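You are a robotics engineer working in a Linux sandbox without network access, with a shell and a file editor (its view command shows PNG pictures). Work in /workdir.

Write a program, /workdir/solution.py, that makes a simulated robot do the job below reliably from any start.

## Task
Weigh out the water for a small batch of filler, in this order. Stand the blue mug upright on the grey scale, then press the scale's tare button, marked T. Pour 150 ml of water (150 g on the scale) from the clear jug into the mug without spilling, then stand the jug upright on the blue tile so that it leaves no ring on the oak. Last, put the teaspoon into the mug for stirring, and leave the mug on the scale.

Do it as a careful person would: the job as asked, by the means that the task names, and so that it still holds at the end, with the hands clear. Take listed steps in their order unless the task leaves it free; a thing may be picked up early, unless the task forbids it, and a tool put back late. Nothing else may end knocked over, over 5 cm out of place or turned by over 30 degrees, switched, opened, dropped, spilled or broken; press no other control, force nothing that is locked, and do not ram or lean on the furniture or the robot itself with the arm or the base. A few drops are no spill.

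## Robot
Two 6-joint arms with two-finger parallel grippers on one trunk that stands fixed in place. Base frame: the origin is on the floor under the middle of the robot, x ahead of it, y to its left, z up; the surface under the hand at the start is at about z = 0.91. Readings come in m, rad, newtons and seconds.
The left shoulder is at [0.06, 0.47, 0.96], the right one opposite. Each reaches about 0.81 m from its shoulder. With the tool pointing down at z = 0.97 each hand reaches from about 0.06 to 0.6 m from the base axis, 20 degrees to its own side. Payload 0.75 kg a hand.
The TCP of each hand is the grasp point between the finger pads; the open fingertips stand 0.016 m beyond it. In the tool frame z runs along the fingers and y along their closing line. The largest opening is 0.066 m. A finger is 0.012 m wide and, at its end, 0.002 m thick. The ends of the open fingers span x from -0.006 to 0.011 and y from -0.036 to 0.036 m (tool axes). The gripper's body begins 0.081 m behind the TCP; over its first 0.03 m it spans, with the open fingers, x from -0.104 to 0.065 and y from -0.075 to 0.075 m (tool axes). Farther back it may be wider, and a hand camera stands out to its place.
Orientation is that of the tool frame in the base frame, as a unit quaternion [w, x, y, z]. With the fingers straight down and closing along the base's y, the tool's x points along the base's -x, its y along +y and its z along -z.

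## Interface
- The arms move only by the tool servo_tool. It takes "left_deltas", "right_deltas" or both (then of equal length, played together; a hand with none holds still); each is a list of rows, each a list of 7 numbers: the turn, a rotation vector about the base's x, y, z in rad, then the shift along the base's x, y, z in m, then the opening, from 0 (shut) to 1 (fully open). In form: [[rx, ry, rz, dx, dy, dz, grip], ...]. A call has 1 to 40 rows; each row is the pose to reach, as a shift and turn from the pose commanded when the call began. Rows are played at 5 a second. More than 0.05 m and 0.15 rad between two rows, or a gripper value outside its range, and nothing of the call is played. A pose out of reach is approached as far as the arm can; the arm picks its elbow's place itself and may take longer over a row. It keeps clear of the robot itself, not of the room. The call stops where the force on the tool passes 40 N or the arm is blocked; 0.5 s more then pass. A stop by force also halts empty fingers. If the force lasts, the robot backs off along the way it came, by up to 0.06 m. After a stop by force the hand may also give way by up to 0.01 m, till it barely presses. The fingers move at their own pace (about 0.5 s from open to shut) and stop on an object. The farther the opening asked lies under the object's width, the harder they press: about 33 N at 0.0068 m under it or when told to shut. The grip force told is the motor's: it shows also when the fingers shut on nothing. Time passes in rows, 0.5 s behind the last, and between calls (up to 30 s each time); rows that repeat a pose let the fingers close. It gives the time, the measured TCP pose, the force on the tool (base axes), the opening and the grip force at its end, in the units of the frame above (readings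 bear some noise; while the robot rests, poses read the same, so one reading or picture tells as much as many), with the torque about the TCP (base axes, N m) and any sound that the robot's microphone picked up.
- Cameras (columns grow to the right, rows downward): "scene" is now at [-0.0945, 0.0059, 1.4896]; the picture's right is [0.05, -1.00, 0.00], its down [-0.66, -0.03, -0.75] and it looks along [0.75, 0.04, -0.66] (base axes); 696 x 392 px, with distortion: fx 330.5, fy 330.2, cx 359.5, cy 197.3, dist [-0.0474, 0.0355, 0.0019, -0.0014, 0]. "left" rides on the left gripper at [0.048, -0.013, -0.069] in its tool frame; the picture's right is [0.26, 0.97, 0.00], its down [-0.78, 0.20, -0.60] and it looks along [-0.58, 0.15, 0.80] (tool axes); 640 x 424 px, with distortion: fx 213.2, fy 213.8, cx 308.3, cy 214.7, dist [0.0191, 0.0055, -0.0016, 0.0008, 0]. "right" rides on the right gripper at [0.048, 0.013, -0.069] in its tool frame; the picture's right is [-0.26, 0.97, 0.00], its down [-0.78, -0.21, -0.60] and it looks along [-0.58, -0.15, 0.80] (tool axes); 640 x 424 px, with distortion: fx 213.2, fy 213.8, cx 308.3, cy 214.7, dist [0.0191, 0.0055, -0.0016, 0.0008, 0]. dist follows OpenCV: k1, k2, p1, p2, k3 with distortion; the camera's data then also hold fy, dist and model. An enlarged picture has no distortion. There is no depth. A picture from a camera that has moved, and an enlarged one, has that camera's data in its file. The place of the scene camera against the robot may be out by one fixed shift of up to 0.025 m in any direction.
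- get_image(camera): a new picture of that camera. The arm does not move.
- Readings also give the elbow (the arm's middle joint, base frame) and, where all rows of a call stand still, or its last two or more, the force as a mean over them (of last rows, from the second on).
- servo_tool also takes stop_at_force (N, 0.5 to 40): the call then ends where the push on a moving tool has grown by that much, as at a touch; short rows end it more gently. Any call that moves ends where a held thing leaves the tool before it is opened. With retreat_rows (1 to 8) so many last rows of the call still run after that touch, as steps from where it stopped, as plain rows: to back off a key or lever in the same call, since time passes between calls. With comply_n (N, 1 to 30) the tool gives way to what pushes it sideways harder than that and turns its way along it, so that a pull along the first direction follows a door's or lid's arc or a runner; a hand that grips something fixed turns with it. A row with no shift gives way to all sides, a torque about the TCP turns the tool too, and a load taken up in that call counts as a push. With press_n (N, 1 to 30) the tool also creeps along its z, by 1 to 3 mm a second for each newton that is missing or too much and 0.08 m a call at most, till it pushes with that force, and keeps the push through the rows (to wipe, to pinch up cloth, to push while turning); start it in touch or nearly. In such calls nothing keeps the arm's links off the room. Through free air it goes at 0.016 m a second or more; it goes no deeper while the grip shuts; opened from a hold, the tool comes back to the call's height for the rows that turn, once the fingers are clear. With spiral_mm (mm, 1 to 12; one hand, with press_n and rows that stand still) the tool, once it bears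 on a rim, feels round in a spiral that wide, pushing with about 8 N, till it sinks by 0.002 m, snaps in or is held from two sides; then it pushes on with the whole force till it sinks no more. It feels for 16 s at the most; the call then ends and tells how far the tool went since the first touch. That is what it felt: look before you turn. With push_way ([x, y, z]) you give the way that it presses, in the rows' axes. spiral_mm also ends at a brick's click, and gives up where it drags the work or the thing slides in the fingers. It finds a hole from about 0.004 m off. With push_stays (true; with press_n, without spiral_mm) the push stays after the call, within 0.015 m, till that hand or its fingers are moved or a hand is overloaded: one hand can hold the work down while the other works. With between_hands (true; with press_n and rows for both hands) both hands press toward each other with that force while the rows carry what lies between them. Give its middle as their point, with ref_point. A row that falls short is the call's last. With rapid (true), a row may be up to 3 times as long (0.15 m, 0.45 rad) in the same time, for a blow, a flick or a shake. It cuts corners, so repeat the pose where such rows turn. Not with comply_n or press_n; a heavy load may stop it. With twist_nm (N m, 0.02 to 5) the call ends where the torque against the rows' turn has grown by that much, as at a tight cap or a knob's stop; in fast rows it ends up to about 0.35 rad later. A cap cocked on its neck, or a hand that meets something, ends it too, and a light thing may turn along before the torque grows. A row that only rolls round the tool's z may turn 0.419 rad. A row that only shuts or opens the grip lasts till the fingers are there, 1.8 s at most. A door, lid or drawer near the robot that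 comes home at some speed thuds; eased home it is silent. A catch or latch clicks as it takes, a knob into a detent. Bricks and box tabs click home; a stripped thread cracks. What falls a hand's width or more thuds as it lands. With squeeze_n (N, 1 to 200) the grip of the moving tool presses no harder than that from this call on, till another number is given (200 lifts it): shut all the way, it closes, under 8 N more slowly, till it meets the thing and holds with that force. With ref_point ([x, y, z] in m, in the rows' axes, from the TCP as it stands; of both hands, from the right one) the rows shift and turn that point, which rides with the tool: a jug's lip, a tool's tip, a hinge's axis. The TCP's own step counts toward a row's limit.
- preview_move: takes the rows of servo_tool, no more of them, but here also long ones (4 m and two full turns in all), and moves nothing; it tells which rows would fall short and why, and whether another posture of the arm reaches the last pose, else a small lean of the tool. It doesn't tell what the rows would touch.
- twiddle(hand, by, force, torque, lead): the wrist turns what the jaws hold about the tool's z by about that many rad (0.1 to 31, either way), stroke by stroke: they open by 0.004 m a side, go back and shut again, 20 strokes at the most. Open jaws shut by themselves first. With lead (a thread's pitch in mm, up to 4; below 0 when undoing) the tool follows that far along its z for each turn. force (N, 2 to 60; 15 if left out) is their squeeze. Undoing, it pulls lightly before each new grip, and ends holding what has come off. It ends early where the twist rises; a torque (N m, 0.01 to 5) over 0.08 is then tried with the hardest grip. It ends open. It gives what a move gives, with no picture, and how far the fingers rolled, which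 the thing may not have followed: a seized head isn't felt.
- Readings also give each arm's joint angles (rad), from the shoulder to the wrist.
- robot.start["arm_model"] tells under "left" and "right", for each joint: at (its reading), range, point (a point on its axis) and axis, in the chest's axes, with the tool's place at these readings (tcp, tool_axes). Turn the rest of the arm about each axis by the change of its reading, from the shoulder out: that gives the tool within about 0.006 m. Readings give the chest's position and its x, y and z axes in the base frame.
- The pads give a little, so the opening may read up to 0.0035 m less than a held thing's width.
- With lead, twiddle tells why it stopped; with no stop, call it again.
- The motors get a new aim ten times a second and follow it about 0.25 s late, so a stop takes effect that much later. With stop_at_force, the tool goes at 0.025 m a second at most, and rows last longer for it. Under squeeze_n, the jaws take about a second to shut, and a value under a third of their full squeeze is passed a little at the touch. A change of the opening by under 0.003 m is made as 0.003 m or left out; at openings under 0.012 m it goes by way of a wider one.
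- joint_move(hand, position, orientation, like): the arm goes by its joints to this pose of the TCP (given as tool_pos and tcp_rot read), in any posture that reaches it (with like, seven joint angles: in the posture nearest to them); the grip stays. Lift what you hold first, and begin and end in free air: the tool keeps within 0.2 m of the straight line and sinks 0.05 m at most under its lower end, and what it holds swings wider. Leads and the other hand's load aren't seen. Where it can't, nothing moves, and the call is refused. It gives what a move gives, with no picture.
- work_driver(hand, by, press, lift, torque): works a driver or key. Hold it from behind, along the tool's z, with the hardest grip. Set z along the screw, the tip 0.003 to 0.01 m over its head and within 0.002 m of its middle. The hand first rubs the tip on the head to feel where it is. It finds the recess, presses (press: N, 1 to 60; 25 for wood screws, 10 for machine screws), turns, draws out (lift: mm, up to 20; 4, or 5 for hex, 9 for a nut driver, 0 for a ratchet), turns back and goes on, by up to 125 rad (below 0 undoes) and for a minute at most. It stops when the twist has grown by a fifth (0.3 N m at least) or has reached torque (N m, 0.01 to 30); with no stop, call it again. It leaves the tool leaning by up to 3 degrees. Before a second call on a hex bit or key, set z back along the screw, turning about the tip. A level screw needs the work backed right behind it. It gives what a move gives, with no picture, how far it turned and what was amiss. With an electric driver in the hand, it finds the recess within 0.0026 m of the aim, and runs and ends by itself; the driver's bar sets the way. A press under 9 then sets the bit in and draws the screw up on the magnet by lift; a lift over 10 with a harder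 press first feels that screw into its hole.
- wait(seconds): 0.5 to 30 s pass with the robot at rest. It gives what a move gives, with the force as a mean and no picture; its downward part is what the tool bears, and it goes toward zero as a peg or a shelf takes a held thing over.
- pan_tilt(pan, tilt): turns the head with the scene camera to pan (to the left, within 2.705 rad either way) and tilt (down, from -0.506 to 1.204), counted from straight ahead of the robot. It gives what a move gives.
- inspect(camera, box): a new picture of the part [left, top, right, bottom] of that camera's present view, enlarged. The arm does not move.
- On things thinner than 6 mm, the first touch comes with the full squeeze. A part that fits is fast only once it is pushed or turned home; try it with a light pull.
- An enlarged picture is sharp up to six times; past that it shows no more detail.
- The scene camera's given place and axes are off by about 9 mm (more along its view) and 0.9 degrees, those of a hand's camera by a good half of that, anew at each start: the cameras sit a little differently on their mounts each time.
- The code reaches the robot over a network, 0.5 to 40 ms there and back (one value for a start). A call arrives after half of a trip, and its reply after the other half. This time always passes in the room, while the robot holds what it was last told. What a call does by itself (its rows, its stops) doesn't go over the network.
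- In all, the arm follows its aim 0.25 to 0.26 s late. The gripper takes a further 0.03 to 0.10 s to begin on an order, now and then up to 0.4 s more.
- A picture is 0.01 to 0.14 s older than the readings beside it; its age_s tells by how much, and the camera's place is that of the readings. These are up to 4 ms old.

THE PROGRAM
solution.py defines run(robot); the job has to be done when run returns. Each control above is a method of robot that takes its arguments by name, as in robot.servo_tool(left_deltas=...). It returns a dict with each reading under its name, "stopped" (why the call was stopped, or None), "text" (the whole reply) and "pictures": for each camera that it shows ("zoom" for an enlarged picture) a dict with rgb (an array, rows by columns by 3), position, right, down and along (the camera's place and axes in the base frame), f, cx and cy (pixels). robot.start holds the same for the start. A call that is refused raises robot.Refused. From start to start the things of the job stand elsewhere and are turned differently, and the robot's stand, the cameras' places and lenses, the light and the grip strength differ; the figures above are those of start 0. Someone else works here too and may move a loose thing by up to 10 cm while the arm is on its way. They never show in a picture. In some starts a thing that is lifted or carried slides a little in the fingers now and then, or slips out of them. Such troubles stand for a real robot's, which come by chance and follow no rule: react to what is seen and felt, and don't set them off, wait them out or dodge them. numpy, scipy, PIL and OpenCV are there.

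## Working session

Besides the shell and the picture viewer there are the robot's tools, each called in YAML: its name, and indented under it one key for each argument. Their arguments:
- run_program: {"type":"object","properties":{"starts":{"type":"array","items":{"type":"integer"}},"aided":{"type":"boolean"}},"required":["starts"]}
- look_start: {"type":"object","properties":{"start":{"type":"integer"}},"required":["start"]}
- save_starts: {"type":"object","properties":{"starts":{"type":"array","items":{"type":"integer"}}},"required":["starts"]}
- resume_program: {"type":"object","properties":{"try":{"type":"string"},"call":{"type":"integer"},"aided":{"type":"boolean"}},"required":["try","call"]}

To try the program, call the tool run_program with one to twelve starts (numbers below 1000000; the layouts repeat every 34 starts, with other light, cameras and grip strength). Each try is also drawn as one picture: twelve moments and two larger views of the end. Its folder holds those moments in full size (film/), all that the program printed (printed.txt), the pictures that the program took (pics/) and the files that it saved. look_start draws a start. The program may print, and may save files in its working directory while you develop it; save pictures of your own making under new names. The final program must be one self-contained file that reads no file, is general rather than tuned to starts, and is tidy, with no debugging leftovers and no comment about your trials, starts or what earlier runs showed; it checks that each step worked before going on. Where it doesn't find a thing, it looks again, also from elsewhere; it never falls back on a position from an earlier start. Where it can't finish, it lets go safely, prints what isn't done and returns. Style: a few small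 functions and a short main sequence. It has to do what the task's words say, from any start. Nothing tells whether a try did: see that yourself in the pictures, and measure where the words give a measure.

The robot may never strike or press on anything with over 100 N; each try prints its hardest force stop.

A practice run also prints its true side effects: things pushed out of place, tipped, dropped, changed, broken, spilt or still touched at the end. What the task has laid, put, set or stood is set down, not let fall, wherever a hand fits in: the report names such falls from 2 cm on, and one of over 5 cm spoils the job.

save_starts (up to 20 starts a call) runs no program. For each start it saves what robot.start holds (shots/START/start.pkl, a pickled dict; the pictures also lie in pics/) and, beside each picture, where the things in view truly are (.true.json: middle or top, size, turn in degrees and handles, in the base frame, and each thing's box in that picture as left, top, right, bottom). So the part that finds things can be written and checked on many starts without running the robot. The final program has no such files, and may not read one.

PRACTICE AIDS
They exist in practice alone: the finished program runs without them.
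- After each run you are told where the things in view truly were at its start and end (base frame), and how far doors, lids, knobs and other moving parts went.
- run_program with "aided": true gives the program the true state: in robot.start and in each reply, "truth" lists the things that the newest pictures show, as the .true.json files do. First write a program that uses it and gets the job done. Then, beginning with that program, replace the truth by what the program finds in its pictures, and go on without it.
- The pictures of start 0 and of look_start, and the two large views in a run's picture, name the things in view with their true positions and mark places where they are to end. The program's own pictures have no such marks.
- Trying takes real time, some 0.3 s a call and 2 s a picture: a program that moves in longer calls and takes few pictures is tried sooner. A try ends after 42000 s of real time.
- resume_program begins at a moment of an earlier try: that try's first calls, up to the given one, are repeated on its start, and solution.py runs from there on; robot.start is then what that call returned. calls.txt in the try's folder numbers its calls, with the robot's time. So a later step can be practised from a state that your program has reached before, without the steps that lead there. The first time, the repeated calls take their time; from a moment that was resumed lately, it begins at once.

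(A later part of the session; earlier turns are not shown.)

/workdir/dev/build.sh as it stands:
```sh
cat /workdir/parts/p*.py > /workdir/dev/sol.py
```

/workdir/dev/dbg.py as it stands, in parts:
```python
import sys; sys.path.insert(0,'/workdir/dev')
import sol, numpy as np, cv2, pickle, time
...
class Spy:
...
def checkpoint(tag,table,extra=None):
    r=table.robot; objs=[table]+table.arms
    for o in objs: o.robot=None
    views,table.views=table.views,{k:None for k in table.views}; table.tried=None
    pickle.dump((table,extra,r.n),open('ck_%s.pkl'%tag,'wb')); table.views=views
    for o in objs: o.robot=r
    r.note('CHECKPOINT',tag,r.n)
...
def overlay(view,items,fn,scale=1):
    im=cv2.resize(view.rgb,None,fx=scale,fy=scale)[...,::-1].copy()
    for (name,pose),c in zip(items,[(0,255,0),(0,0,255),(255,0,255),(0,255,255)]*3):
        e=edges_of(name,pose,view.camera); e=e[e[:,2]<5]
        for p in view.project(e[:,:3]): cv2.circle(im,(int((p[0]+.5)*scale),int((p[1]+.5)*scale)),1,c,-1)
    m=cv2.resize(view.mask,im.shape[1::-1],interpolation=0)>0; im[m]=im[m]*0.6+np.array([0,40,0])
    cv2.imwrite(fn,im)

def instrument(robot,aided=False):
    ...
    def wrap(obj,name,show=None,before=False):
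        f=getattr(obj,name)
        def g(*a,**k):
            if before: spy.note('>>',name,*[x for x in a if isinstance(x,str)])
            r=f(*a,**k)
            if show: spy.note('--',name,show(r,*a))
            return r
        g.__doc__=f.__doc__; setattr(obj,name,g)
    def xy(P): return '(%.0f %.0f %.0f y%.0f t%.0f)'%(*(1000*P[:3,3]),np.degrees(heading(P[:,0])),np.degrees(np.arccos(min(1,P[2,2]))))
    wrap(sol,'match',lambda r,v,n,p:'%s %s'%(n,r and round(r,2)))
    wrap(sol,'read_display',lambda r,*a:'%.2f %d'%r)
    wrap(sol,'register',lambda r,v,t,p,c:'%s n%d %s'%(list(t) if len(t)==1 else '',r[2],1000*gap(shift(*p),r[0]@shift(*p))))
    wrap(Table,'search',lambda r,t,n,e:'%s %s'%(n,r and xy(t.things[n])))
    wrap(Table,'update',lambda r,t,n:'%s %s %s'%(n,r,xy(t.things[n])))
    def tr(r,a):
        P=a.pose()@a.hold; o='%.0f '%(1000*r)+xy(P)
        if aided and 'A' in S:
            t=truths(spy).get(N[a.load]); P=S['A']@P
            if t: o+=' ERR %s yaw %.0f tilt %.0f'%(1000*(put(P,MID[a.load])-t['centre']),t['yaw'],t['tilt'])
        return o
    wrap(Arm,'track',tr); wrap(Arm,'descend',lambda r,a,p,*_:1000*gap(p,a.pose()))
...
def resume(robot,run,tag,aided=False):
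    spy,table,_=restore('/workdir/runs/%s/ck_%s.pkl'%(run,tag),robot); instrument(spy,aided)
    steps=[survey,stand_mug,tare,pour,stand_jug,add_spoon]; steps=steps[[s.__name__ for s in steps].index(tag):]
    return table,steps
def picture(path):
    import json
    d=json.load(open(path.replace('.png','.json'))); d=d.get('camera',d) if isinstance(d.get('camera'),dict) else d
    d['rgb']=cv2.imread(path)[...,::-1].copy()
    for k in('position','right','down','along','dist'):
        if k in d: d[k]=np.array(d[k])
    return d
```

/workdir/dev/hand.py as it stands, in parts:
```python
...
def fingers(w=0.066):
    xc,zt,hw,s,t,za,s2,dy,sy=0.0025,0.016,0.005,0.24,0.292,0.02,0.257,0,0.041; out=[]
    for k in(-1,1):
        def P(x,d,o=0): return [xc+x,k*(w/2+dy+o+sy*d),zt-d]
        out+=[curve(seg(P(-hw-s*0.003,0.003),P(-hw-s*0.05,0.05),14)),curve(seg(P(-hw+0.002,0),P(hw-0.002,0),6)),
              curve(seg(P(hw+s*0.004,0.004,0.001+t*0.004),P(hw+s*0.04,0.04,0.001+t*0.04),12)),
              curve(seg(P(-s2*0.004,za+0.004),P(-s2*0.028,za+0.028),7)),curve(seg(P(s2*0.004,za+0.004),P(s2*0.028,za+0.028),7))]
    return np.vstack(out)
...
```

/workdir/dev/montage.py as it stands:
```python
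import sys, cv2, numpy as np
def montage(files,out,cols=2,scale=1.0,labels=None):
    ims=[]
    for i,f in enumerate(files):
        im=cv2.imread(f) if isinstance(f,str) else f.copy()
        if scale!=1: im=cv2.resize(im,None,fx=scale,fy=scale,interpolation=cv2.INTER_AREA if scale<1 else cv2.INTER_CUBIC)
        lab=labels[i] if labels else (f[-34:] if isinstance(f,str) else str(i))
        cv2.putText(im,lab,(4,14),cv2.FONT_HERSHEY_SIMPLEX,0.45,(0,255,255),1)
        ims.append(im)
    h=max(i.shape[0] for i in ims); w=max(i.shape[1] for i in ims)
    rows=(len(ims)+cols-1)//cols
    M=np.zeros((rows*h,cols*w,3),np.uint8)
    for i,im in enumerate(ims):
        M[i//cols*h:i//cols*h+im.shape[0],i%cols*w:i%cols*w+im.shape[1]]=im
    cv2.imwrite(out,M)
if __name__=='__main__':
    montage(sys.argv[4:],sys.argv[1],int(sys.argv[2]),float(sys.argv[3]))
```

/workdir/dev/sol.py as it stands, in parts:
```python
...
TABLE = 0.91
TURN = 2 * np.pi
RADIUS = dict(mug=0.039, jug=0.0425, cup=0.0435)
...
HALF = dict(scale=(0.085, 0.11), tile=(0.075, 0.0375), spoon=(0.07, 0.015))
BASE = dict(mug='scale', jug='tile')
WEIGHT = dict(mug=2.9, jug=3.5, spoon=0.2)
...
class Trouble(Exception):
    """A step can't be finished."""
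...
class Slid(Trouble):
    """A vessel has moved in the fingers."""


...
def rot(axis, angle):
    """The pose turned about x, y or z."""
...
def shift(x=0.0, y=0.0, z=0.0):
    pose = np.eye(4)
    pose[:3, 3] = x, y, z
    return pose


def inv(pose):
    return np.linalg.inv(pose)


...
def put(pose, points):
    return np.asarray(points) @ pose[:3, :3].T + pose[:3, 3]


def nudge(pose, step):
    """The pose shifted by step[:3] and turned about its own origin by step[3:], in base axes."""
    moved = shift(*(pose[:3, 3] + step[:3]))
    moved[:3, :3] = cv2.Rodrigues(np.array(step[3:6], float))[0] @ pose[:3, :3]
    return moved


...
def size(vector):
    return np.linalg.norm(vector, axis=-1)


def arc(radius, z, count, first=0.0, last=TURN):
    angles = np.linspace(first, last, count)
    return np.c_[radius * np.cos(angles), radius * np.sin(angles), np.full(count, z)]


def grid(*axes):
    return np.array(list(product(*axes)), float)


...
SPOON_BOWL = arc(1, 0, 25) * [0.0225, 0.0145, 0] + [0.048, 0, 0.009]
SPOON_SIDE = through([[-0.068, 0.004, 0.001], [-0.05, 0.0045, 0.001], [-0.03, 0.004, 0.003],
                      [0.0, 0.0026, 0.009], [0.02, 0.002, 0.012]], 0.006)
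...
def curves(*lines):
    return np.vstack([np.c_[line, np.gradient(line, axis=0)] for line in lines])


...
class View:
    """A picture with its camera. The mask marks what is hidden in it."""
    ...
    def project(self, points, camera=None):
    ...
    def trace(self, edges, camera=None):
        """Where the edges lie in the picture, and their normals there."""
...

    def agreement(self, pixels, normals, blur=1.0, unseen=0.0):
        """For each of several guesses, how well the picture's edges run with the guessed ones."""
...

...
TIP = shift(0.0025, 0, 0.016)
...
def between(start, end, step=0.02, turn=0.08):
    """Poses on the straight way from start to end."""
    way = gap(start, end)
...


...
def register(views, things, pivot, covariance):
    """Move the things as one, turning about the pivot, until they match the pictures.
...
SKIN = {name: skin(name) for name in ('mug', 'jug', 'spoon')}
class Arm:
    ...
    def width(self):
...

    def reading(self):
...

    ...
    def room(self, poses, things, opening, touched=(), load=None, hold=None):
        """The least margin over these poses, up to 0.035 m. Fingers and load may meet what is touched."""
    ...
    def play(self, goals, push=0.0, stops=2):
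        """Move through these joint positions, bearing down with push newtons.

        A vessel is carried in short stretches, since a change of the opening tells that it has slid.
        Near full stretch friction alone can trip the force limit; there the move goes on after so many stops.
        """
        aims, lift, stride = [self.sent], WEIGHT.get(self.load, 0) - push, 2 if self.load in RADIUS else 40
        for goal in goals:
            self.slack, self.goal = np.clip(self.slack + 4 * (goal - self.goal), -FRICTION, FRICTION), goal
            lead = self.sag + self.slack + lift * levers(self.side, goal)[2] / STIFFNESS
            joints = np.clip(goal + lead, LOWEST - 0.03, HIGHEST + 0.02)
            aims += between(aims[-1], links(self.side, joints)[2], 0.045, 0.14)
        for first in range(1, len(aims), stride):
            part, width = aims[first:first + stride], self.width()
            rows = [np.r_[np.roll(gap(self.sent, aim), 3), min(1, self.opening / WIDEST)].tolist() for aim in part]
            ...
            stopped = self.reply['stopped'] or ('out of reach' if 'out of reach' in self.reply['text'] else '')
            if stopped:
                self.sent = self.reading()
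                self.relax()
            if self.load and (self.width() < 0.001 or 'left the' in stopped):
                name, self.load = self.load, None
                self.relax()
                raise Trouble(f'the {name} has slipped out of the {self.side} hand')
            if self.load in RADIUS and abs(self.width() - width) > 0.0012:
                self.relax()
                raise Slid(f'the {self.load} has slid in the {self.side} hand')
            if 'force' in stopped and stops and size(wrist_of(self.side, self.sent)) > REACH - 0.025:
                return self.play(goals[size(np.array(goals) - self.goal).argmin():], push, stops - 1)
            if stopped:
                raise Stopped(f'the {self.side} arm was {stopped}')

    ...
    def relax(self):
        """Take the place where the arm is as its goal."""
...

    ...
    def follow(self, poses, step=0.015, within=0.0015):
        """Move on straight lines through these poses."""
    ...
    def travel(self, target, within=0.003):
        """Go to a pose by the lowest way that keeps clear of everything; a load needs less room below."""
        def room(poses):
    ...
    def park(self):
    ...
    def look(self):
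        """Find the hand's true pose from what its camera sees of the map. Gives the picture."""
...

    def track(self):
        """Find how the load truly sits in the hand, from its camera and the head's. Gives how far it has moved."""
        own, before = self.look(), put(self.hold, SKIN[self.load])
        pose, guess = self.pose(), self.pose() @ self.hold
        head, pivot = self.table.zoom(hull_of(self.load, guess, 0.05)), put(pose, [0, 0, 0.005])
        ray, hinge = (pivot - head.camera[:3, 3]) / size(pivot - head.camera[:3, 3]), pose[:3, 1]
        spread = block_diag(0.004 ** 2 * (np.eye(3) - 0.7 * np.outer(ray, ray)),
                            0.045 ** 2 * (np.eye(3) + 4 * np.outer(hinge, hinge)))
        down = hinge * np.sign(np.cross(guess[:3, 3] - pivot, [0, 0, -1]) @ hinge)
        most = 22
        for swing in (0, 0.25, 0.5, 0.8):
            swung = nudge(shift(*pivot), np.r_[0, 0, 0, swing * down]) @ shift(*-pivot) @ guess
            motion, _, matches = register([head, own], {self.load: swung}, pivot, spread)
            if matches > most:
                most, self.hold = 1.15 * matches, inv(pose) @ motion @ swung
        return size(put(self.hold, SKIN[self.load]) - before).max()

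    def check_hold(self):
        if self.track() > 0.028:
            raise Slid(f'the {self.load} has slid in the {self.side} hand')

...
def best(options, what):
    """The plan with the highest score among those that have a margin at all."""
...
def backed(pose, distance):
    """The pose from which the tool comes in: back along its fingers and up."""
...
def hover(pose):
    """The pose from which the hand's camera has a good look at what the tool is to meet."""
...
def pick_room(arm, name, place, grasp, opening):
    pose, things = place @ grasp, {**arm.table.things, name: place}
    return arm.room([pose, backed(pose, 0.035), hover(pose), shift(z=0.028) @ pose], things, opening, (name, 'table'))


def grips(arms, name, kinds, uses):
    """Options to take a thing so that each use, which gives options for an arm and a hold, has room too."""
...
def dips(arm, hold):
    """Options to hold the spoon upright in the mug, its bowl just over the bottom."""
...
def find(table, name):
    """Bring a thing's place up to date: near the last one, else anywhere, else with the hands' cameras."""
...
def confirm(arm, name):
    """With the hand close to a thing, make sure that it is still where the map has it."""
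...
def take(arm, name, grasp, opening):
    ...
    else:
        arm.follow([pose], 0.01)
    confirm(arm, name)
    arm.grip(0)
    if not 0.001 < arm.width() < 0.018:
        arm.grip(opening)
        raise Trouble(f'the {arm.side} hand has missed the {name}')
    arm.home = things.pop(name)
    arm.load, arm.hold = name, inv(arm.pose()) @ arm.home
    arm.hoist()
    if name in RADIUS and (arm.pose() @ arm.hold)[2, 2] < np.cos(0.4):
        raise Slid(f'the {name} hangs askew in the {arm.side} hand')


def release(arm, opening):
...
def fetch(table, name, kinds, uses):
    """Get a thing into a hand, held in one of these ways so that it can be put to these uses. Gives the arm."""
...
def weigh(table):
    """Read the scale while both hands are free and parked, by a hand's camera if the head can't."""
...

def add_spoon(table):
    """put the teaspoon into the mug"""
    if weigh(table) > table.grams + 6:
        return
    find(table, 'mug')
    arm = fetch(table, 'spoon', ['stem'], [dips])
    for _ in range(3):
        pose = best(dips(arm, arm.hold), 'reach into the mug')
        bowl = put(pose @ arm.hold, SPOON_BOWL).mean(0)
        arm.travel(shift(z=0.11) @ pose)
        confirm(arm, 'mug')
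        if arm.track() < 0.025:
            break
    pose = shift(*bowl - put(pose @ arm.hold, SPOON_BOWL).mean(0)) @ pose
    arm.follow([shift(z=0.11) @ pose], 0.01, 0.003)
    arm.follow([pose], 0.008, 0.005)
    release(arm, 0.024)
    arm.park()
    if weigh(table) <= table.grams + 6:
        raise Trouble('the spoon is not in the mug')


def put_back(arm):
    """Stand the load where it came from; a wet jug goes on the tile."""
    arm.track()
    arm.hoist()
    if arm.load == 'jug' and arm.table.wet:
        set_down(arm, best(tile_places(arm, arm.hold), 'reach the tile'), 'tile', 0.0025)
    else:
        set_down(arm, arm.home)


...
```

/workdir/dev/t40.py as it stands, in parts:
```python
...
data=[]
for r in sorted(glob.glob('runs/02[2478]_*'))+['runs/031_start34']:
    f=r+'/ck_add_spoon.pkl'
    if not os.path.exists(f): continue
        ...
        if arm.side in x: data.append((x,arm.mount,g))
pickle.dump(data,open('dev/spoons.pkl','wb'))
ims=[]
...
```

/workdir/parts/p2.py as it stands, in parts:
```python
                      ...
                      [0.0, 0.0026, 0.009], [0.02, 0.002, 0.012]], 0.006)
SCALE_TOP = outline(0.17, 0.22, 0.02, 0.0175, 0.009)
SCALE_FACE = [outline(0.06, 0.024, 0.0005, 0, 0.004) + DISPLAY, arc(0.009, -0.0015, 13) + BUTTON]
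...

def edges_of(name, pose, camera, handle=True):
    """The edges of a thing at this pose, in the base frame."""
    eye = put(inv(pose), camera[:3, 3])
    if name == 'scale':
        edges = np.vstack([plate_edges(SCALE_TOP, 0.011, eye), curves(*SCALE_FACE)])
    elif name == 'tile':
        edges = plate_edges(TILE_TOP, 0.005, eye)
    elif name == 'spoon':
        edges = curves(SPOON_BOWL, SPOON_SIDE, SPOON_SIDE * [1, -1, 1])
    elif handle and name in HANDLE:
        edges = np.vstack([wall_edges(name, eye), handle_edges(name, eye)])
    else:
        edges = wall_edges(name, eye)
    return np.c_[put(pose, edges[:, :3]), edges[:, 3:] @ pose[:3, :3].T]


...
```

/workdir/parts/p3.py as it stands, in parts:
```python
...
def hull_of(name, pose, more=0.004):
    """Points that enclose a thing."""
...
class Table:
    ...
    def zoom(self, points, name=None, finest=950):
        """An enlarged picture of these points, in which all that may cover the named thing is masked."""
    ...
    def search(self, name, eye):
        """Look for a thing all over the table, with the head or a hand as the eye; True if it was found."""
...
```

View /workdir/pics/m.png

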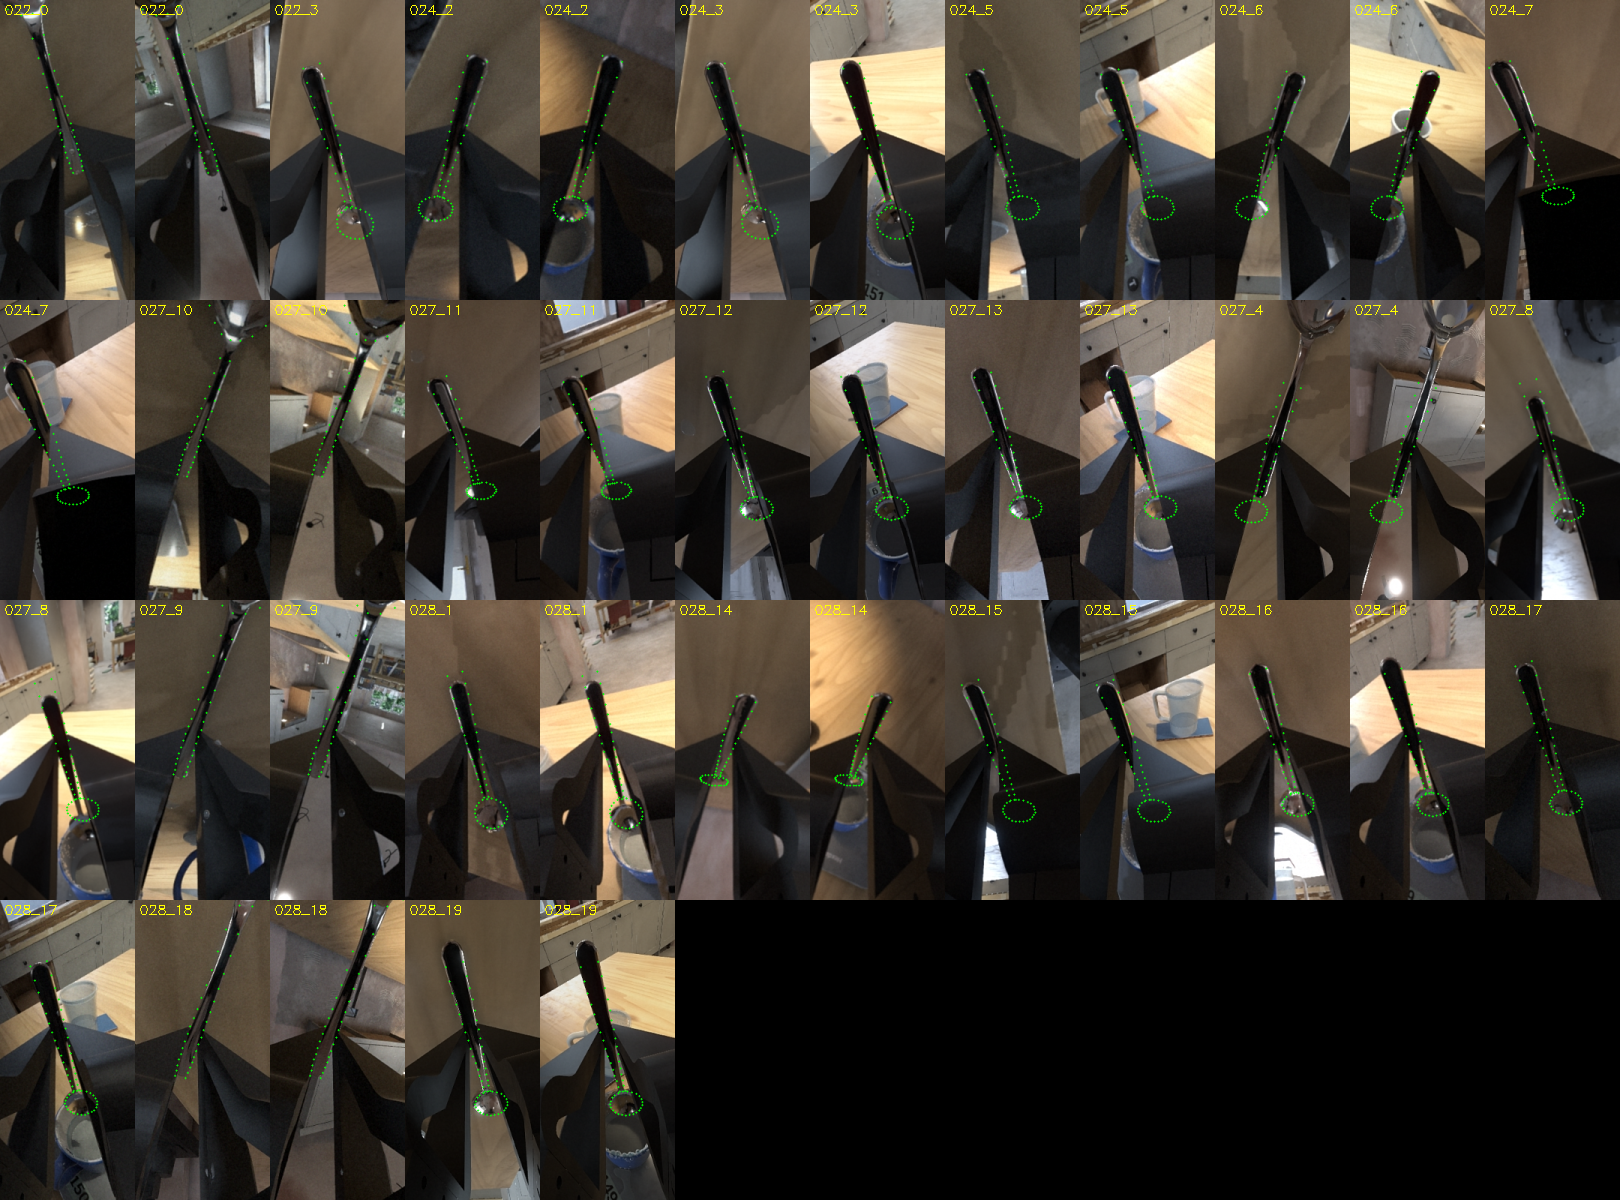

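```bash
cd /workdir; cat > dev/t41.py <<'E'
import sys; sys.path.insert(0,'/workdir/dev')
import dbg, pickle, time
from sol import *
np.set_printoptions(precision=2,suppress=True,linewidth=200)
data=pickle.load(open('dev/spoons.pkl','rb'))
END=arc(0.004,0.001,7,np.pi/2+0.3,1.5*np.pi-0.3)+[-0.066,0,0]
E=curves(SPOON_BOWL,SPOON_SIDE,SPOON_SIDE*[1,-1,1],END)
moves=grid(np.arange(-6,13)*0.002,(-0.001,0,0.001),(0,0.003,0.006),np.arange(-3,12)*0.08)
def scores(v,hold):
    poses=np.array([hold@shift(x-0.03,y,z)@rot('y',p)@shift(0.03) for x,y,z,p in moves])
    ed=np.concatenate([E[:,:3]@poses[:,:3,:3].transpose(0,2,1)+poses[:,None,:3,3],E[:,3:]@poses[:,:3,:3].transpose(0,2,1)],-1)
    return v.agreement(*v.trace(ed),1.5,0.1)
near=(np.abs(moves[:,0])<0.007)&(np.abs(moves[:,3])<0.17)
for x,m,g in data:
    if '027_start4' in x or '027_start8' in x: continue
    v=View(dbg.picture(x)); v.camera=m; out=x[5:17]+(' B' if put(g,[.048,0,0])[0]>0 else ' H')
    for fake in (0,-0.35,-0.6):
        s=scores(v,g@shift(-0.03)@rot('y',fake)@shift(0.03)); k=s.argmax()
        out+=' | %.2f near %.2f d %.2f x%3.0f p%5.2f'%(s[k],s[near].max(),s[k]-s[near].max(),1000*moves[k,0],moves[k,3])
    print(out)
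E
python dev/t41.py
```

```text
022_start0/p B | 0.32 near 0.32 d 0.00 x  0 p 0.08 | 0.34 near 0.25 d 0.09 x  0 p 0.40 | 0.34 near 0.17 d 0.17 x  0 p 0.64
022_start0/p B | 0.37 near 0.37 d 0.00 x  0 p 0.00 | 0.39 near 0.29 d 0.10 x -2 p 0.40 | 0.39 near 0.20 d 0.19 x -2 p 0.64
022_start3/p H | 0.36 near 0.36 d 0.00 x  2 p 0.16 | 0.36 near 0.27 d 0.09 x  0 p 0.48 | 0.35 near 0.26 d 0.08 x  4 p 0.80
024_start2/p H | 0.30 near 0.30 d 0.00 x  0 p 0.00 | 0.30 near 0.25 d 0.04 x  0 p 0.32 | 0.30 near 0.28 d 0.03 x -2 p-0.24
024_start2/p H | 0.33 near 0.33 d 0.00 x  0 p 0.00 | 0.36 near 0.36 d 0.00 x  2 p 0.00 | 0.36 near 0.35 d 0.02 x  2 p 0.24
024_start3/p H | 0.38 near 0.38 d 0.00 x  0 p 0.16 | 0.37 near 0.29 d 0.09 x  0 p 0.48 | 0.35 near 0.26 d 0.10 x -2 p 0.72
024_start3/p H | 0.45 near 0.45 d 0.00 x  0 p 0.16 | 0.41 near 0.38 d 0.04 x -2 p 0.48 | 0.41 near 0.29 d 0.12 x -2 p 0.72
024_start5/p H | 0.23 near 0.23 d 0.00 x  2 p-0.16 | 0.24 near 0.24 d 0.00 x  4 p 0.08 | 0.24 near 0.23 d 0.02 x  6 p 0.24
024_start5/p H | 0.28 near 0.28 d 0.00 x  2 p 0.00 | 0.28 near 0.26 d 0.02 x  2 p 0.32 | 0.30 near 0.24 d 0.06 x  6 p 0.32
024_start6/p H | 0.34 near 0.34 d 0.00 x  2 p 0.00 | 0.31 near 0.25 d 0.06 x  0 p 0.40 | 0.31 near 0.23 d 0.08 x  2 p 0.64
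024_start6/p H | 0.34 near 0.34 d 0.00 x  2 p 0.00 | 0.35 near 0.28 d 0.06 x  0 p 0.40 | 0.33 near 0.24 d 0.10 x  0 p 0.64
024_start7/p H | 0.19 near 0.18 d 0.02 x-10 p 0.16 | 0.20 near 0.15 d 0.06 x-12 p 0.48 | 0.21 near 0.13 d 0.08 x-12 p 0.80
024_start7/p H | 0.22 near 0.21 d 0.01 x-12 p 0.16 | 0.25 near 0.14 d 0.11 x-12 p 0.48 | 0.24 near 0.14 d 0.10 x -2 p 0.80
027_start10/ B | 0.32 near 0.32 d 0.00 x  0 p 0.00 | 0.32 near 0.21 d 0.11 x  4 p 0.40 | 0.31 near 0.13 d 0.18 x  0 p 0.64
027_start10/ B | 0.36 near 0.36 d 0.00 x  0 p 0.08 | 0.39 near 0.24 d 0.14 x  2 p 0.32 | 0.38 near 0.10 d 0.28 x  2 p 0.56
027_start11/ H | 0.25 near 0.25 d 0.00 x  2 p 0.00 | 0.25 near 0.23 d 0.02 x  0 p 0.40 | 0.26 near 0.16 d 0.09 x  0 p 0.64
027_start11/ H | 0.27 near 0.27 d 0.00 x  0 p 0.08 | 0.28 near 0.21 d 0.07 x  0 p 0.40 | 0.27 near 0.22 d 0.05 x  0 p 0.64
027_start12/ H | 0.34 near 0.34 d 0.00 x  2 p 0.00 | 0.34 near 0.29 d 0.05 x  2 p 0.40 | 0.33 near 0.24 d 0.09 x  4 p 0.64
027_start12/ H | 0.41 near 0.41 d 0.00 x  2 p 0.00 | 0.39 near 0.38 d 0.01 x  2 p 0.40 | 0.41 near 0.28 d 0.13 x  6 p 0.32
027_start13/ H | 0.38 near 0.38 d 0.00 x  0 p 0.00 | 0.35 near 0.23 d 0.12 x  0 p 0.40 | 0.36 near 0.20 d 0.16 x  0 p 0.64
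027_start13/ H | 0.41 near 0.41 d 0.00 x -2 p 0.00 | 0.40 near 0.30 d 0.11 x  0 p 0.40 | 0.43 near 0.21 d 0.22 x  0 p 0.64
027_start9/p B | 0.32 near 0.32 d 0.00 x  0 p 0.08 | 0.32 near 0.22 d 0.10 x  0 p 0.48 | 0.32 near 0.13 d 0.19 x  0 p 0.72
027_start9/p B | 0.34 near 0.34 d 0.00 x  2 p 0.00 | 0.33 near 0.28 d 0.05 x  0 p 0.40 | 0.34 near 0.16 d 0.18 x -2 p 0.64
028_start1/p H | 0.41 near 0.41 d 0.00 x  6 p 0.00 | 0.40 near 0.36 d 0.04 x  6 p 0.40 | 0.41 near 0.34 d 0.06 x  6 p 0.64
028_start1/p H | 0.47 near 0.47 d 0.00 x  8 p 0.00 | 0.46 near 0.42 d 0.04 x  6 p 0.32 | 0.46 near 0.39 d 0.06 x  6 p 0.64
028_start14/ H | 0.24 near 0.23 d 0.01 x -8 p 0.08 | 0.25 near 0.17 d 0.08 x -2 p 0.40 | 0.26 near 0.15 d 0.11 x -2 p 0.64
028_start14/ H | 0.22 near 0.22 d 0.00 x -4 p 0.08 | 0.24 near 0.18 d 0.06 x -4 p 0.40 | 0.23 near 0.18 d 0.05 x  2 p 0.48
028_start15/ H | 0.19 near 0.19 d 0.00 x  2 p-0.08 | 0.21 near 0.20 d 0.01 x -4 p 0.72 | 0.21 near 0.20 d 0.01 x  8 p 0.24
028_start15/ H | 0.25 near 0.24 d 0.01 x -2 p 0.24 | 0.27 near 0.20 d 0.08 x -2 p 0.56 | 0.27 near 0.19 d 0.07 x -2 p 0.80
028_start16/ H | 0.31 near 0.31 d 0.00 x -2 p 0.00 | 0.30 near 0.29 d 0.01 x  0 p 0.32 | 0.30 near 0.27 d 0.03 x  0 p 0.56
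028_start16/ H | 0.38 near 0.38 d 0.00 x -2 p-0.16 | 0.42 near 0.38 d 0.05 x -4 p 0.40 | 0.44 near 0.37 d 0.06 x -4 p 0.64
028_start17/ H | 0.31 near 0.31 d 0.00 x  2 p 0.00 | 0.28 near 0.26 d 0.02 x  0 p 0.32 | 0.29 near 0.24 d 0.06 x -6 p 0.56
028_start17/ H | 0.43 near 0.43 d 0.00 x  2 p 0.00 | 0.39 near 0.37 d 0.03 x  2 p 0.32 | 0.39 near 0.34 d 0.05 x  6 p 0.24
028_start18/ B | 0.32 near 0.32 d 0.00 x  2 p 0.00 | 0.33 near 0.25 d 0.08 x  2 p 0.32 | 0.32 near 0.10 d 0.23 x  0 p 0.56
028_start18/ B | 0.36 near 0.36 d 0.00 x  0 p-0.08 | 0.36 near 0.31 d 0.04 x -6 p 0.24 | 0.36 near 0.17 d 0.19 x  2 p 0.56
028_start19/ H | 0.37 near 0.37 d 0.00 x -6 p-0.08 | 0.37 near 0.37 d 0.00 x -6 p 0.32 | 0.39 near 0.34 d 0.05 x -8 p-0.08
028_start19/ H | 0.41 near 0.41 d 0.00 x -6 p 0.00 | 0.45 near 0.37 d 0.07 x -6 p 0.32 | 0.45 near 0.37 d 0.08 x -4 p 0.56
```

```bash
cd /workdir; grep -h -A1 "inspect scene" runs/02[78]*/log.txt runs/031*/log.txt | grep "match spoon" | awk '{print $NF}' | sort -n | head -8 | tr '\n' ' '; python - <<'E'
import sys; sys.path.insert(0,'dev'); from ed import *
sub('p1',"BASE = dict(mug='scale', jug='tile')","BASE = dict(mug='scale', jug='tile', spoon='scale')")
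sub('p2',"SCALE_TOP = ","SPOON_END = arc(0.004, 0.001, 7, 1.9, 4.4) - [0.066, 0, 0]\nSCALE_TOP = ") if 'SCALE_TOP = ' in open('parts/p2.py').read() else sub('p1',"SCALE_TOP = ","SPOON_END = arc(0.004, 0.001, 7, 1.9, 4.4) - [0.066, 0, 0]\nSCALE_TOP = ")
f='p2' if 'def edges_of' in open('parts/p2.py').read() else 'p1'
sub(f,"curves(SPOON_BOWL, SPOON_SIDE, SPOON_SIDE * [1, -1, 1])","curves(SPOON_BOWL, SPOON_SIDE, SPOON_SIDE * [1, -1, 1], SPOON_END)")
sub('p5',"2 if self.load in RADIUS else 40","3 if self.load in RADIUS else 40")
sub('p5',"if self.load in RADIUS and abs(","if self.load and abs(")
sub('p1','"""A vessel has moved in the fingers."""','"""The load has moved in the fingers."""')
between('p5','''    def track(self):''','''    def check_hold(''','''    def vessel_hold(self):
        """How the vessel sits in the hand, from its camera and the head's; it may have swung down."""
        own, hold, most = self.look(), self.hold, 22
        pose, guess = self.pose(), self.pose() @ self.hold
        head, pivot = self.table.zoom(hull_of(self.load, guess, 0.05)), put(pose, [0, 0, 0.005])
        ray, hinge = (pivot - head.camera[:3, 3]) / size(pivot - head.camera[:3, 3]), pose[:3, 1]
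        spread = block_diag(0.004 ** 2 * (np.eye(3) - 0.7 * np.outer(ray, ray)),
                            0.045 ** 2 * (np.eye(3) + 4 * np.outer(hinge, hinge)))
        down = hinge * np.sign(np.cross(guess[:3, 3] - pivot, [0, 0, -1]) @ hinge)
        for swing in (0, 0.25, 0.5, 0.8):
            swung = nudge(shift(*pivot), np.r_[0, 0, 0, swing * down]) @ shift(*-pivot) @ guess
            motion, _, matches = register([head, own], {self.load: swung}, pivot, spread)
            if matches > most:
                most, hold = 1.15 * matches, inv(pose) @ motion @ swung
        return hold

    def spoon_hold(self):
        """How the spoon sits in the hand: as before, unless its camera clearly shows it slid or swung."""
        view, pinch = self.view(), shift(put(inv(self.hold), TIP[:3, 3])[0])
        view.camera, view.mask = self.mount, 0 * view.mask
        moves = grid(np.arange(-6, 13) * 0.002, (-0.001, 0, 0.001), (0, 0.003, 0.006), np.arange(-3, 12) * 0.08)
        holds = [self.hold @ pinch @ shift(*move[:3]) @ rot('y', move[3]) @ inv(pinch) for move in moves]
        scores = view.agreement(*view.trace(np.array([edges_of('spoon', hold, view.camera) for hold in holds])), 1.5, 0.1)
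        slight = (np.abs(moves[:, 0]) < 0.007) & (np.abs(moves[:, 3]) < 0.17)
        return holds[scores.argmax()] if scores.max() > scores[slight].max() + 0.035 else self.hold

    def track(self):
        """Bring the load's place in the hand up to date. Gives how far it has moved."""
        before, self.hold = self.hold, self.spoon_hold() if self.load == 'spoon' else self.vessel_hold()
        return size(put(self.hold, SKIN[self.load]) - put(before, SKIN[self.load])).max()

''')
sub('p7',"arm.load, arm.hold = name, inv(arm.pose()) @ arm.home","arm.load, arm.hold = name, inv(grasp) if name == 'spoon' else inv(arm.pose()) @ arm.home")
between('p7','def add_spoon(table):','def put_back(','''def add_spoon(table):
    """put the teaspoon into the mug"""
    if holds_spoon(table):
        return
    arm = fetch(table, 'spoon', ['stem'], [dips])
    for _ in range(3):
        pose = best(dips(arm, arm.hold), 'reach into the mug')
        arm.travel(shift(z=0.11) @ pose)
        confirm(arm, 'mug')
        if arm.track() < 0.005:
            break
    try:
        for height in (0.11, 0.085, 0.06, 0.03, 0):
            arm.follow([shift(z=height) @ pose], 0.008, 0.004)
    except Trouble:
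        arm.follow([shift(z=0.11) @ pose], 0.01, 0.02)
        raise
    release(arm, 0.024)
    arm.park()
    if not holds_spoon(table):
        raise Trouble('the spoon is not in the mug')


def holds_spoon(table):
    """True if the scale bears the spoon, but not beside the mug."""
    find(table, 'mug')
    return weigh(table) > table.grams + 6 and not table.search('spoon', table)


''')
E
sh dev/build.sh; grep -n "share > (0.6" parts/p3.py; tail -3 runs/031_start34/calls.txt
```

```text
0.07 0.47 0.61 0.63 0.65 0.67 0.67 0.7 190:            if share > (0.6 if name == 'cup' else 0.36) and clearance(np.r_[pose[:3, 3], 0.01][None], rivals) > 0:
492 523.6 s get_image
493 524.3 s inspect
494 532.5 s servo_tool
```

```bash
cd /workdir; python - <<'E'
import sys; sys.path.insert(0,'dev'); from ed import *
sub('p6','''    return arm.room([pose, backed(pose, 0.035), hover(pose), shift(z=0.028) @ pose], things, opening, (name, 'table'))''',
'''    touched = (name, 'table', 'scale') if place[2, 3] > TABLE + 0.012 else (name, 'table')
    return arm.room([pose, backed(pose, 0.035), hover(pose), shift(z=0.028) @ pose], things, opening, touched)''')
s=open('/workdir/dev/dbg.py').read()
s=s.replace("""    wrap(Table,'search',""","""    wrap(sol,'locate',lambda r,v,n,*a:'%s %s %.2f'%(n,xy(r[0]),r[1]))
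    wrap(Table,'search',""")
s+='''
def adopt(table,robot):
    for a in table.arms:
        a.reply=robot.start; a.sent=a.reading(); a.relax(); a.opening=a.width(); a.load=None
'''
open('/workdir/dev/dbg.py','w').write(s)
E
sh dev/build.sh; cat > solution.py <<'E'
import sys; sys.path.insert(0,'/workdir/dev')
import dbg, sol, pickle
from sol import *
def run(robot):
    table,steps=dbg.resume(robot,'031_start34','add_spoon',True); dbg.adopt(table,robot)
    print(holds_spoon(table)); print(table.things['spoon'], table.things['mug'])
    dbg.checkpoint('onscale',table)
    print(sorted([round(o[0],3) for o in grips(table.arms,'spoon',['stem'],[dips])])[::-1])
E
```

```text
(no output)
```

resume_program:
  try: "031_start34"
  call: 494
  aided: true

```text
start 34: the program ran to its end; ended at 553 s after 11 calls; force stops 0; side effects: none; picture: runs/032_start34/film.png
truly, at the start (base frame, m): mug middle [0.447, -0.3, 0.957], turned 163.0 degrees; batch scale middle [0.541, -0.045, 0.919], turned 100.0 degrees; gauging jug middle [0.391, 0.188, 0.97], turned -172.0 degrees; navy wall tile middle [0.629, 0.229, 0.914], turned 17.0 degrees; teaspoon middle [0.321, -0.019, 0.917], turned 156.0 degrees
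truly, at the end (base frame, m): mug middle [0.509, -0.054, 0.975], turned -174.0 degrees; batch scale middle [0.541, -0.045, 0.919], turned 100.0 degrees; batch scale tare button middle [0.616, 0.024, 0.929], slid to -0.0 (shut 0.0, open 0.002); gauging jug middle [0.607, 0.242, 0.978], turned 169.0 degrees; navy wall tile middle [0.629, 0.229, 0.914], turned 17.0 degrees; teaspoon middle [0.539, -0.038, 0.997], turned -116.0 degrees
truly, parts that move: batch scale tare button slides from 0 (shut) to 2 (open) mm: -0 at the start, -0 to -0 on the way, -0 at the end
False
[[-0.3 -1.  -0.   0.4]
 [ 1.  -0.3  0.  -0.1]
 [-0.   0.   1.   0.9]
 [ 0.   0.   0.   1. ]] [[-1.   0.1 -0.   0.5]
 [-0.1 -1.   0.  -0. ]
 [-0.   0.   1.   0.9]
 [ 0.   0.   0.   1. ]]
[np.float64(-0.019), np.float64(-0.019), np.float64(-0.019), np.float64(-0.019), np.float64(-0.019), np.float64(-0.02), np.float64(-0.02), np.float64(-0.023), np.float64(-0.028), np.float64(-0.044), np.float64(-0.048), np.float64(-0.065), np.float64(-0.094), np.float64(-0.101), np.float64(-0.145), np.float64(-0.149), np.float64(-0.191), np.float64(-0.197), np.float64(-0.24), np.float64(-0.284)]
```

```bash
cd /workdir; cat runs/032_start34/log.txt | cut -c1-150; ls runs/032_start34/pics; python - <<'E'
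import sys,glob; sys.path.insert(0,'dev')
from montage import montage
montage(sorted(glob.glob('runs/032_start34/pics/*zoom.png'))[-4:],'pics/m.png',2,0.9)
E
```

```text
288 inspect scene
   -- match mug 0.47
   -- locate mug (542 -30 928 y-174 t0) 0.52
   -- update mug True (541 -29 928 y-173 t0)
   >> weigh
289 inspect scene
   -- read_display -0.12 777
290 inspect scene
   -- read_display -0.11 77
   >> post_lookout
291 servo_tool t543.0 l n38 p[ 517.    48.1 1055.4] F[-9.4  9.  -1.3] w65.8
292 get_image left
   -- register  n141 [-4.7 -1.7  1.9 11.9 -7.5 11.7]
293 inspect left
   -- read_display 0.92 191
294 servo_tool t551.9 l n38 p[ 274.7  494.5 1193.2] F[ 9.2 -0.8  9.4] w65.8
295 inspect scene
296 inspect scene
   -- locate spoon (448 -51 910 y-85 t0) 0.50
297 inspect scene
   -- locate spoon (778 18 910 y11 t0) 0.36
298 inspect scene
   -- locate spoon (448 -53 910 y107 t0) 0.62
   -- search spoon (448 -53 910 y107 t0)
   CHECKPOINT onscale 298
539_zoom.json
539_zoom.png
540_zoom.json
540_zoom.png
541_zoom.json
541_zoom.png
543_left.json
543_left.png
544_zoom.json
544_zoom.png
546_zoom.json
546_zoom.png
547_zoom.json
547_zoom.png
548_zoom.json
548_zoom.png
549_zoom.json
549_zoom.png
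```

View /workdir/pics/m.png

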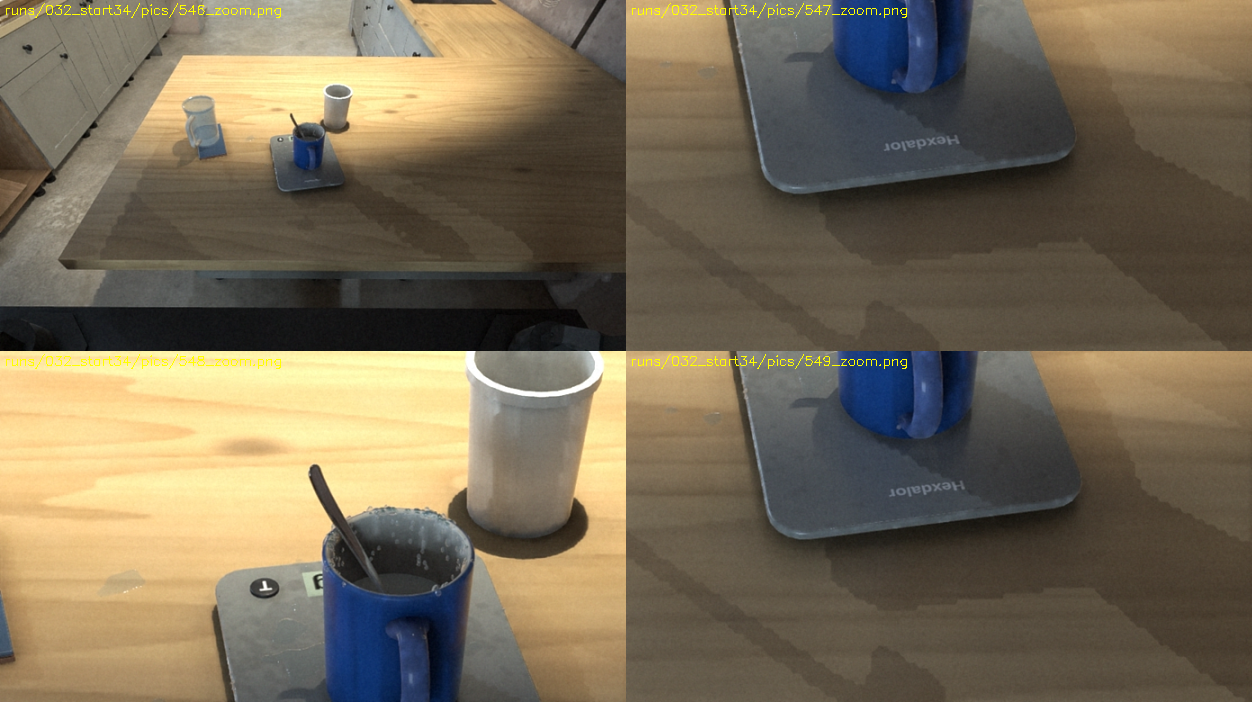

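```bash
cd /workdir; cat > dev/t42.py <<'E'
import sys; sys.path.insert(0,'/workdir/dev')
import dbg, pickle, glob
from sol import *
np.set_printoptions(precision=2,suppress=True,linewidth=200)
def leaning(view,mug,show=False):
    stem=np.r_[np.arange(25,25+7),np.arange(25+len(SPOON_SIDE),25+len(SPOON_SIDE)+7),np.arange(-7,0)]
    G=grid(np.arange(0,TURN,0.04),(0.25,0.32,0.39,0.46),(0,1),(0.034,0.037),(0.038,0.042,0.046,0.05))
    poses=[mug@rot('z',a)@shift(r,0,0.095)@rot('y',np.pi/2+l)@rot('x',f*np.pi)@shift(0.07-o,0,-0.003) for a,l,f,r,o in G]
    s=view.agreement(*view.trace(np.array([edges_of('spoon',p,view.camera)[stem] for p in poses])),1.2)
    return s.max(),G[s.argmax()],poses[s.argmax()]
t,_,_=pickle.load(open('runs/032_start34/ck_onscale.pkl','rb'))
v=View(dbg.picture('runs/032_start34/pics/539_zoom.png'),950); v.camera=t.correction@v.camera
s,g,p=leaning(v,t.things['mug']); print(s,g); dbg.overlay(v,[('spoon',p)],'pics/m.png',3)
for r in sorted(glob.glob('runs/02[2478]_*')):
    try: t,_,n=pickle.load(open(r+'/ck_add_spoon.pkl','rb'))
    except: continue
    best=None
    for f in sorted(glob.glob(r+'/pics/*zoom.png'))[-16:]:
        v=View(dbg.picture(f),950); v.camera=t.correction@v.camera
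        if np.abs(v.project(put(t.things['mug'],[0,0,.05]))-v.extent/2).max()<12 and v.extent[0]>300: best=v; break
    if best: s,g,p=leaning(best,t.things['mug']); print(r,'%.2f'%s,g)
E
time python dev/t42.py
```

```text
0.609472878449982 [4.04 0.46 1.   0.03 0.04]
real	0m5.901s
user	0m4.991s
sys	0m0.440s
```

View /workdir/pics/m.png

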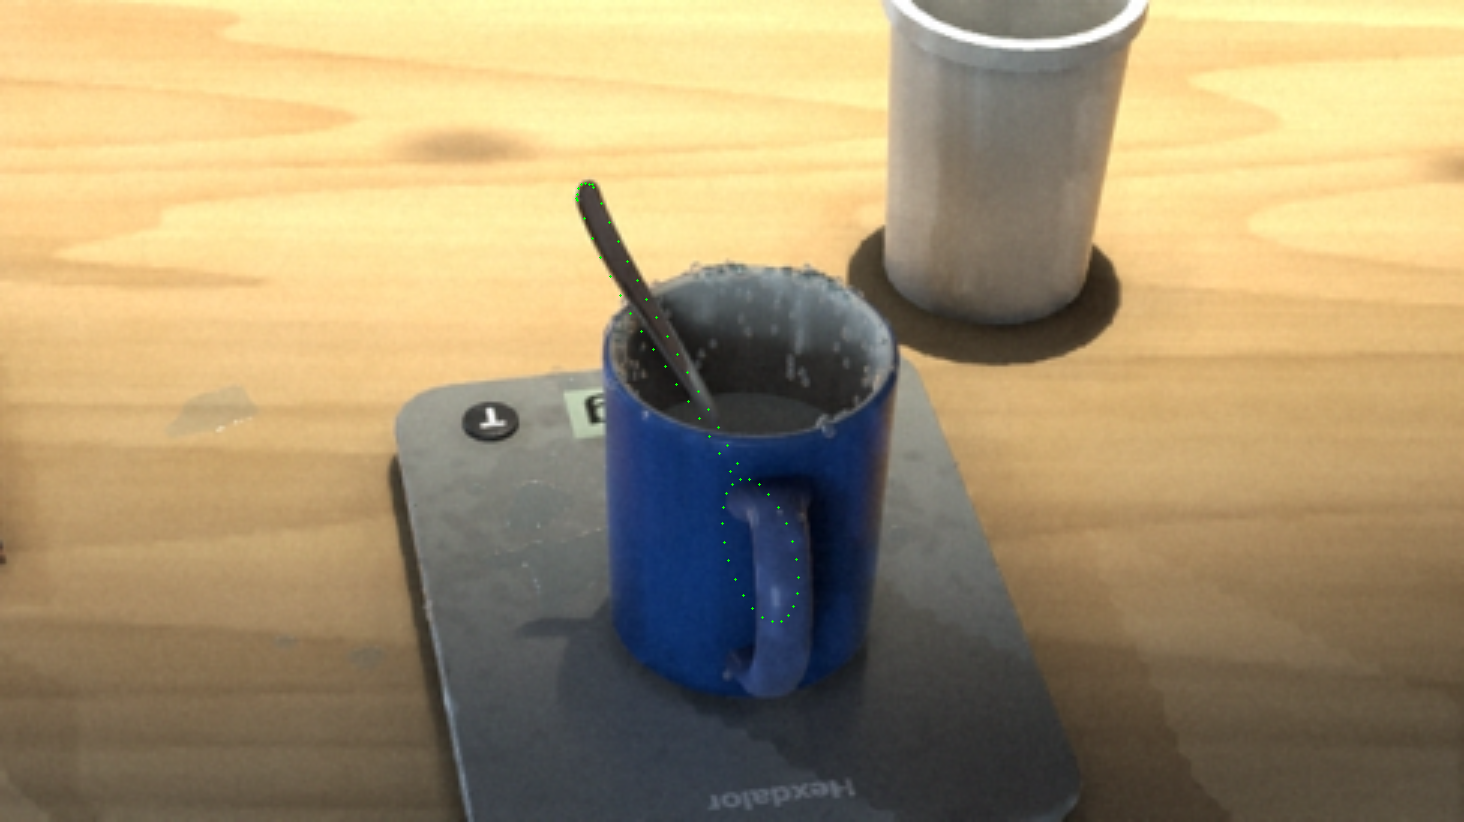

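```bash
cd /workdir; sed -i "s/\[-16:\]:/[::-1][:40]:/; s/.max()<12 and v.extent\[0\]>300/.max()<25 and v.extent[0]>250 and 0.14<v.extent[1]\/v.focal[0]<0.45/" dev/t42.py; sed -i "s/print(r,'%.2f'%s,g)/print(r,'%.2f'%s,g,f[-12:]); IM.append(cv2.resize(best.rgb[...,::-1],(400,225)))/; s/^for r in sorted/IM=[]\nfor r in sorted/" dev/t42.py; echo "from montage import montage; montage(IM,'pics/m.png',4,0.8)" >> dev/t42.py; python dev/t42.py
```

```text
0.609472878449982 [4.04 0.46 1.   0.03 0.04]
runs/022_start0 0.69 [3.92 0.39 1.   0.03 0.04] 344_zoom.png
runs/022_start10 0.29 [4.88 0.25 0.   0.03 0.05] 345_zoom.png
runs/022_start3 0.27 [0.44 0.39 0.   0.04 0.04] 434_zoom.png
runs/024_start2 0.56 [2.04 0.32 0.   0.04 0.05] 351_zoom.png
runs/024_start3 0.38 [0.4  0.46 1.   0.04 0.04] 383_zoom.png
runs/024_start5 0.40 [2.2  0.25 0.   0.04 0.05] 381_zoom.png
runs/024_start6 0.27 [2.84 0.46 1.   0.03 0.05] 413_zoom.png
runs/024_start7 0.52 [0.4  0.25 0.   0.04 0.05] 308_zoom.png
runs/027_start10 0.31 [0.32 0.25 1.   0.04 0.04] 358_zoom.png
runs/027_start11 0.31 [0.16 0.46 0.   0.04 0.04] 418_zoom.png
runs/027_start12 0.42 [2.24 0.46 1.   0.04 0.05] 390_zoom.png
runs/027_start13 0.39 [5.48 0.32 0.   0.03 0.05] 384_zoom.png
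runs/027_start4 0.22 [1.   0.25 0.   0.04 0.05] 473_zoom.png
runs/027_start8 0.24 [0.72 0.32 1.   0.04 0.04] 483_zoom.png
runs/027_start9 0.30 [3.2  0.25 0.   0.04 0.04] 460_zoom.png
runs/028_start1 0.24 [2.12 0.46 1.   0.03 0.05] 377_zoom.png
runs/028_start14 0.33 [2.72 0.39 0.   0.04 0.05] 343_zoom.png
runs/028_start15 0.50 [4.48 0.32 1.   0.03 0.05] 385_zoom.png
runs/028_start16 0.24 [4.64 0.46 1.   0.04 0.04] 355_zoom.png
runs/028_start17 0.49 [2.8  0.25 0.   0.03 0.05] 387_zoom.png
runs/028_start18 0.36 [3.12 0.25 0.   0.03 0.05] 343_zoom.png
runs/028_start19 0.44 [4.   0.32 0.   0.04 0.05] 430_zoom.png
```

```bash
cd /workdir; cat > dev/t43.py <<'E'
import sys; sys.path.insert(0,'/workdir/dev')
import dbg, pickle, glob
from sol import *
from montage import montage
IM=[];L=[]
for r in sys.argv[1:]:
    try: t,_,n=pickle.load(open(r+'/ck_add_spoon.pkl','rb'))
    except: continue
    got=[]
    for f in sorted(glob.glob(r+'/pics/*zoom.png'))[::-1][:30]:
        v=View(dbg.picture(f)); v.camera=t.correction@v.camera
        if np.abs(v.project(put(t.things['mug'],[0,0,.05]))-v.extent/2).max()<50 and 0.14<v.extent[1]/v.focal[0]<0.45: got.append(f)
    if len(got)>1: IM.append(cv2.imread(got[1])[:,90:-90]); L.append(r[5:])
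montage(IM,'pics/m.png',3,1.0,L)
E
python dev/t43.py runs/028_start1* runs/027_start1[23]
```

```text
(no output)
```

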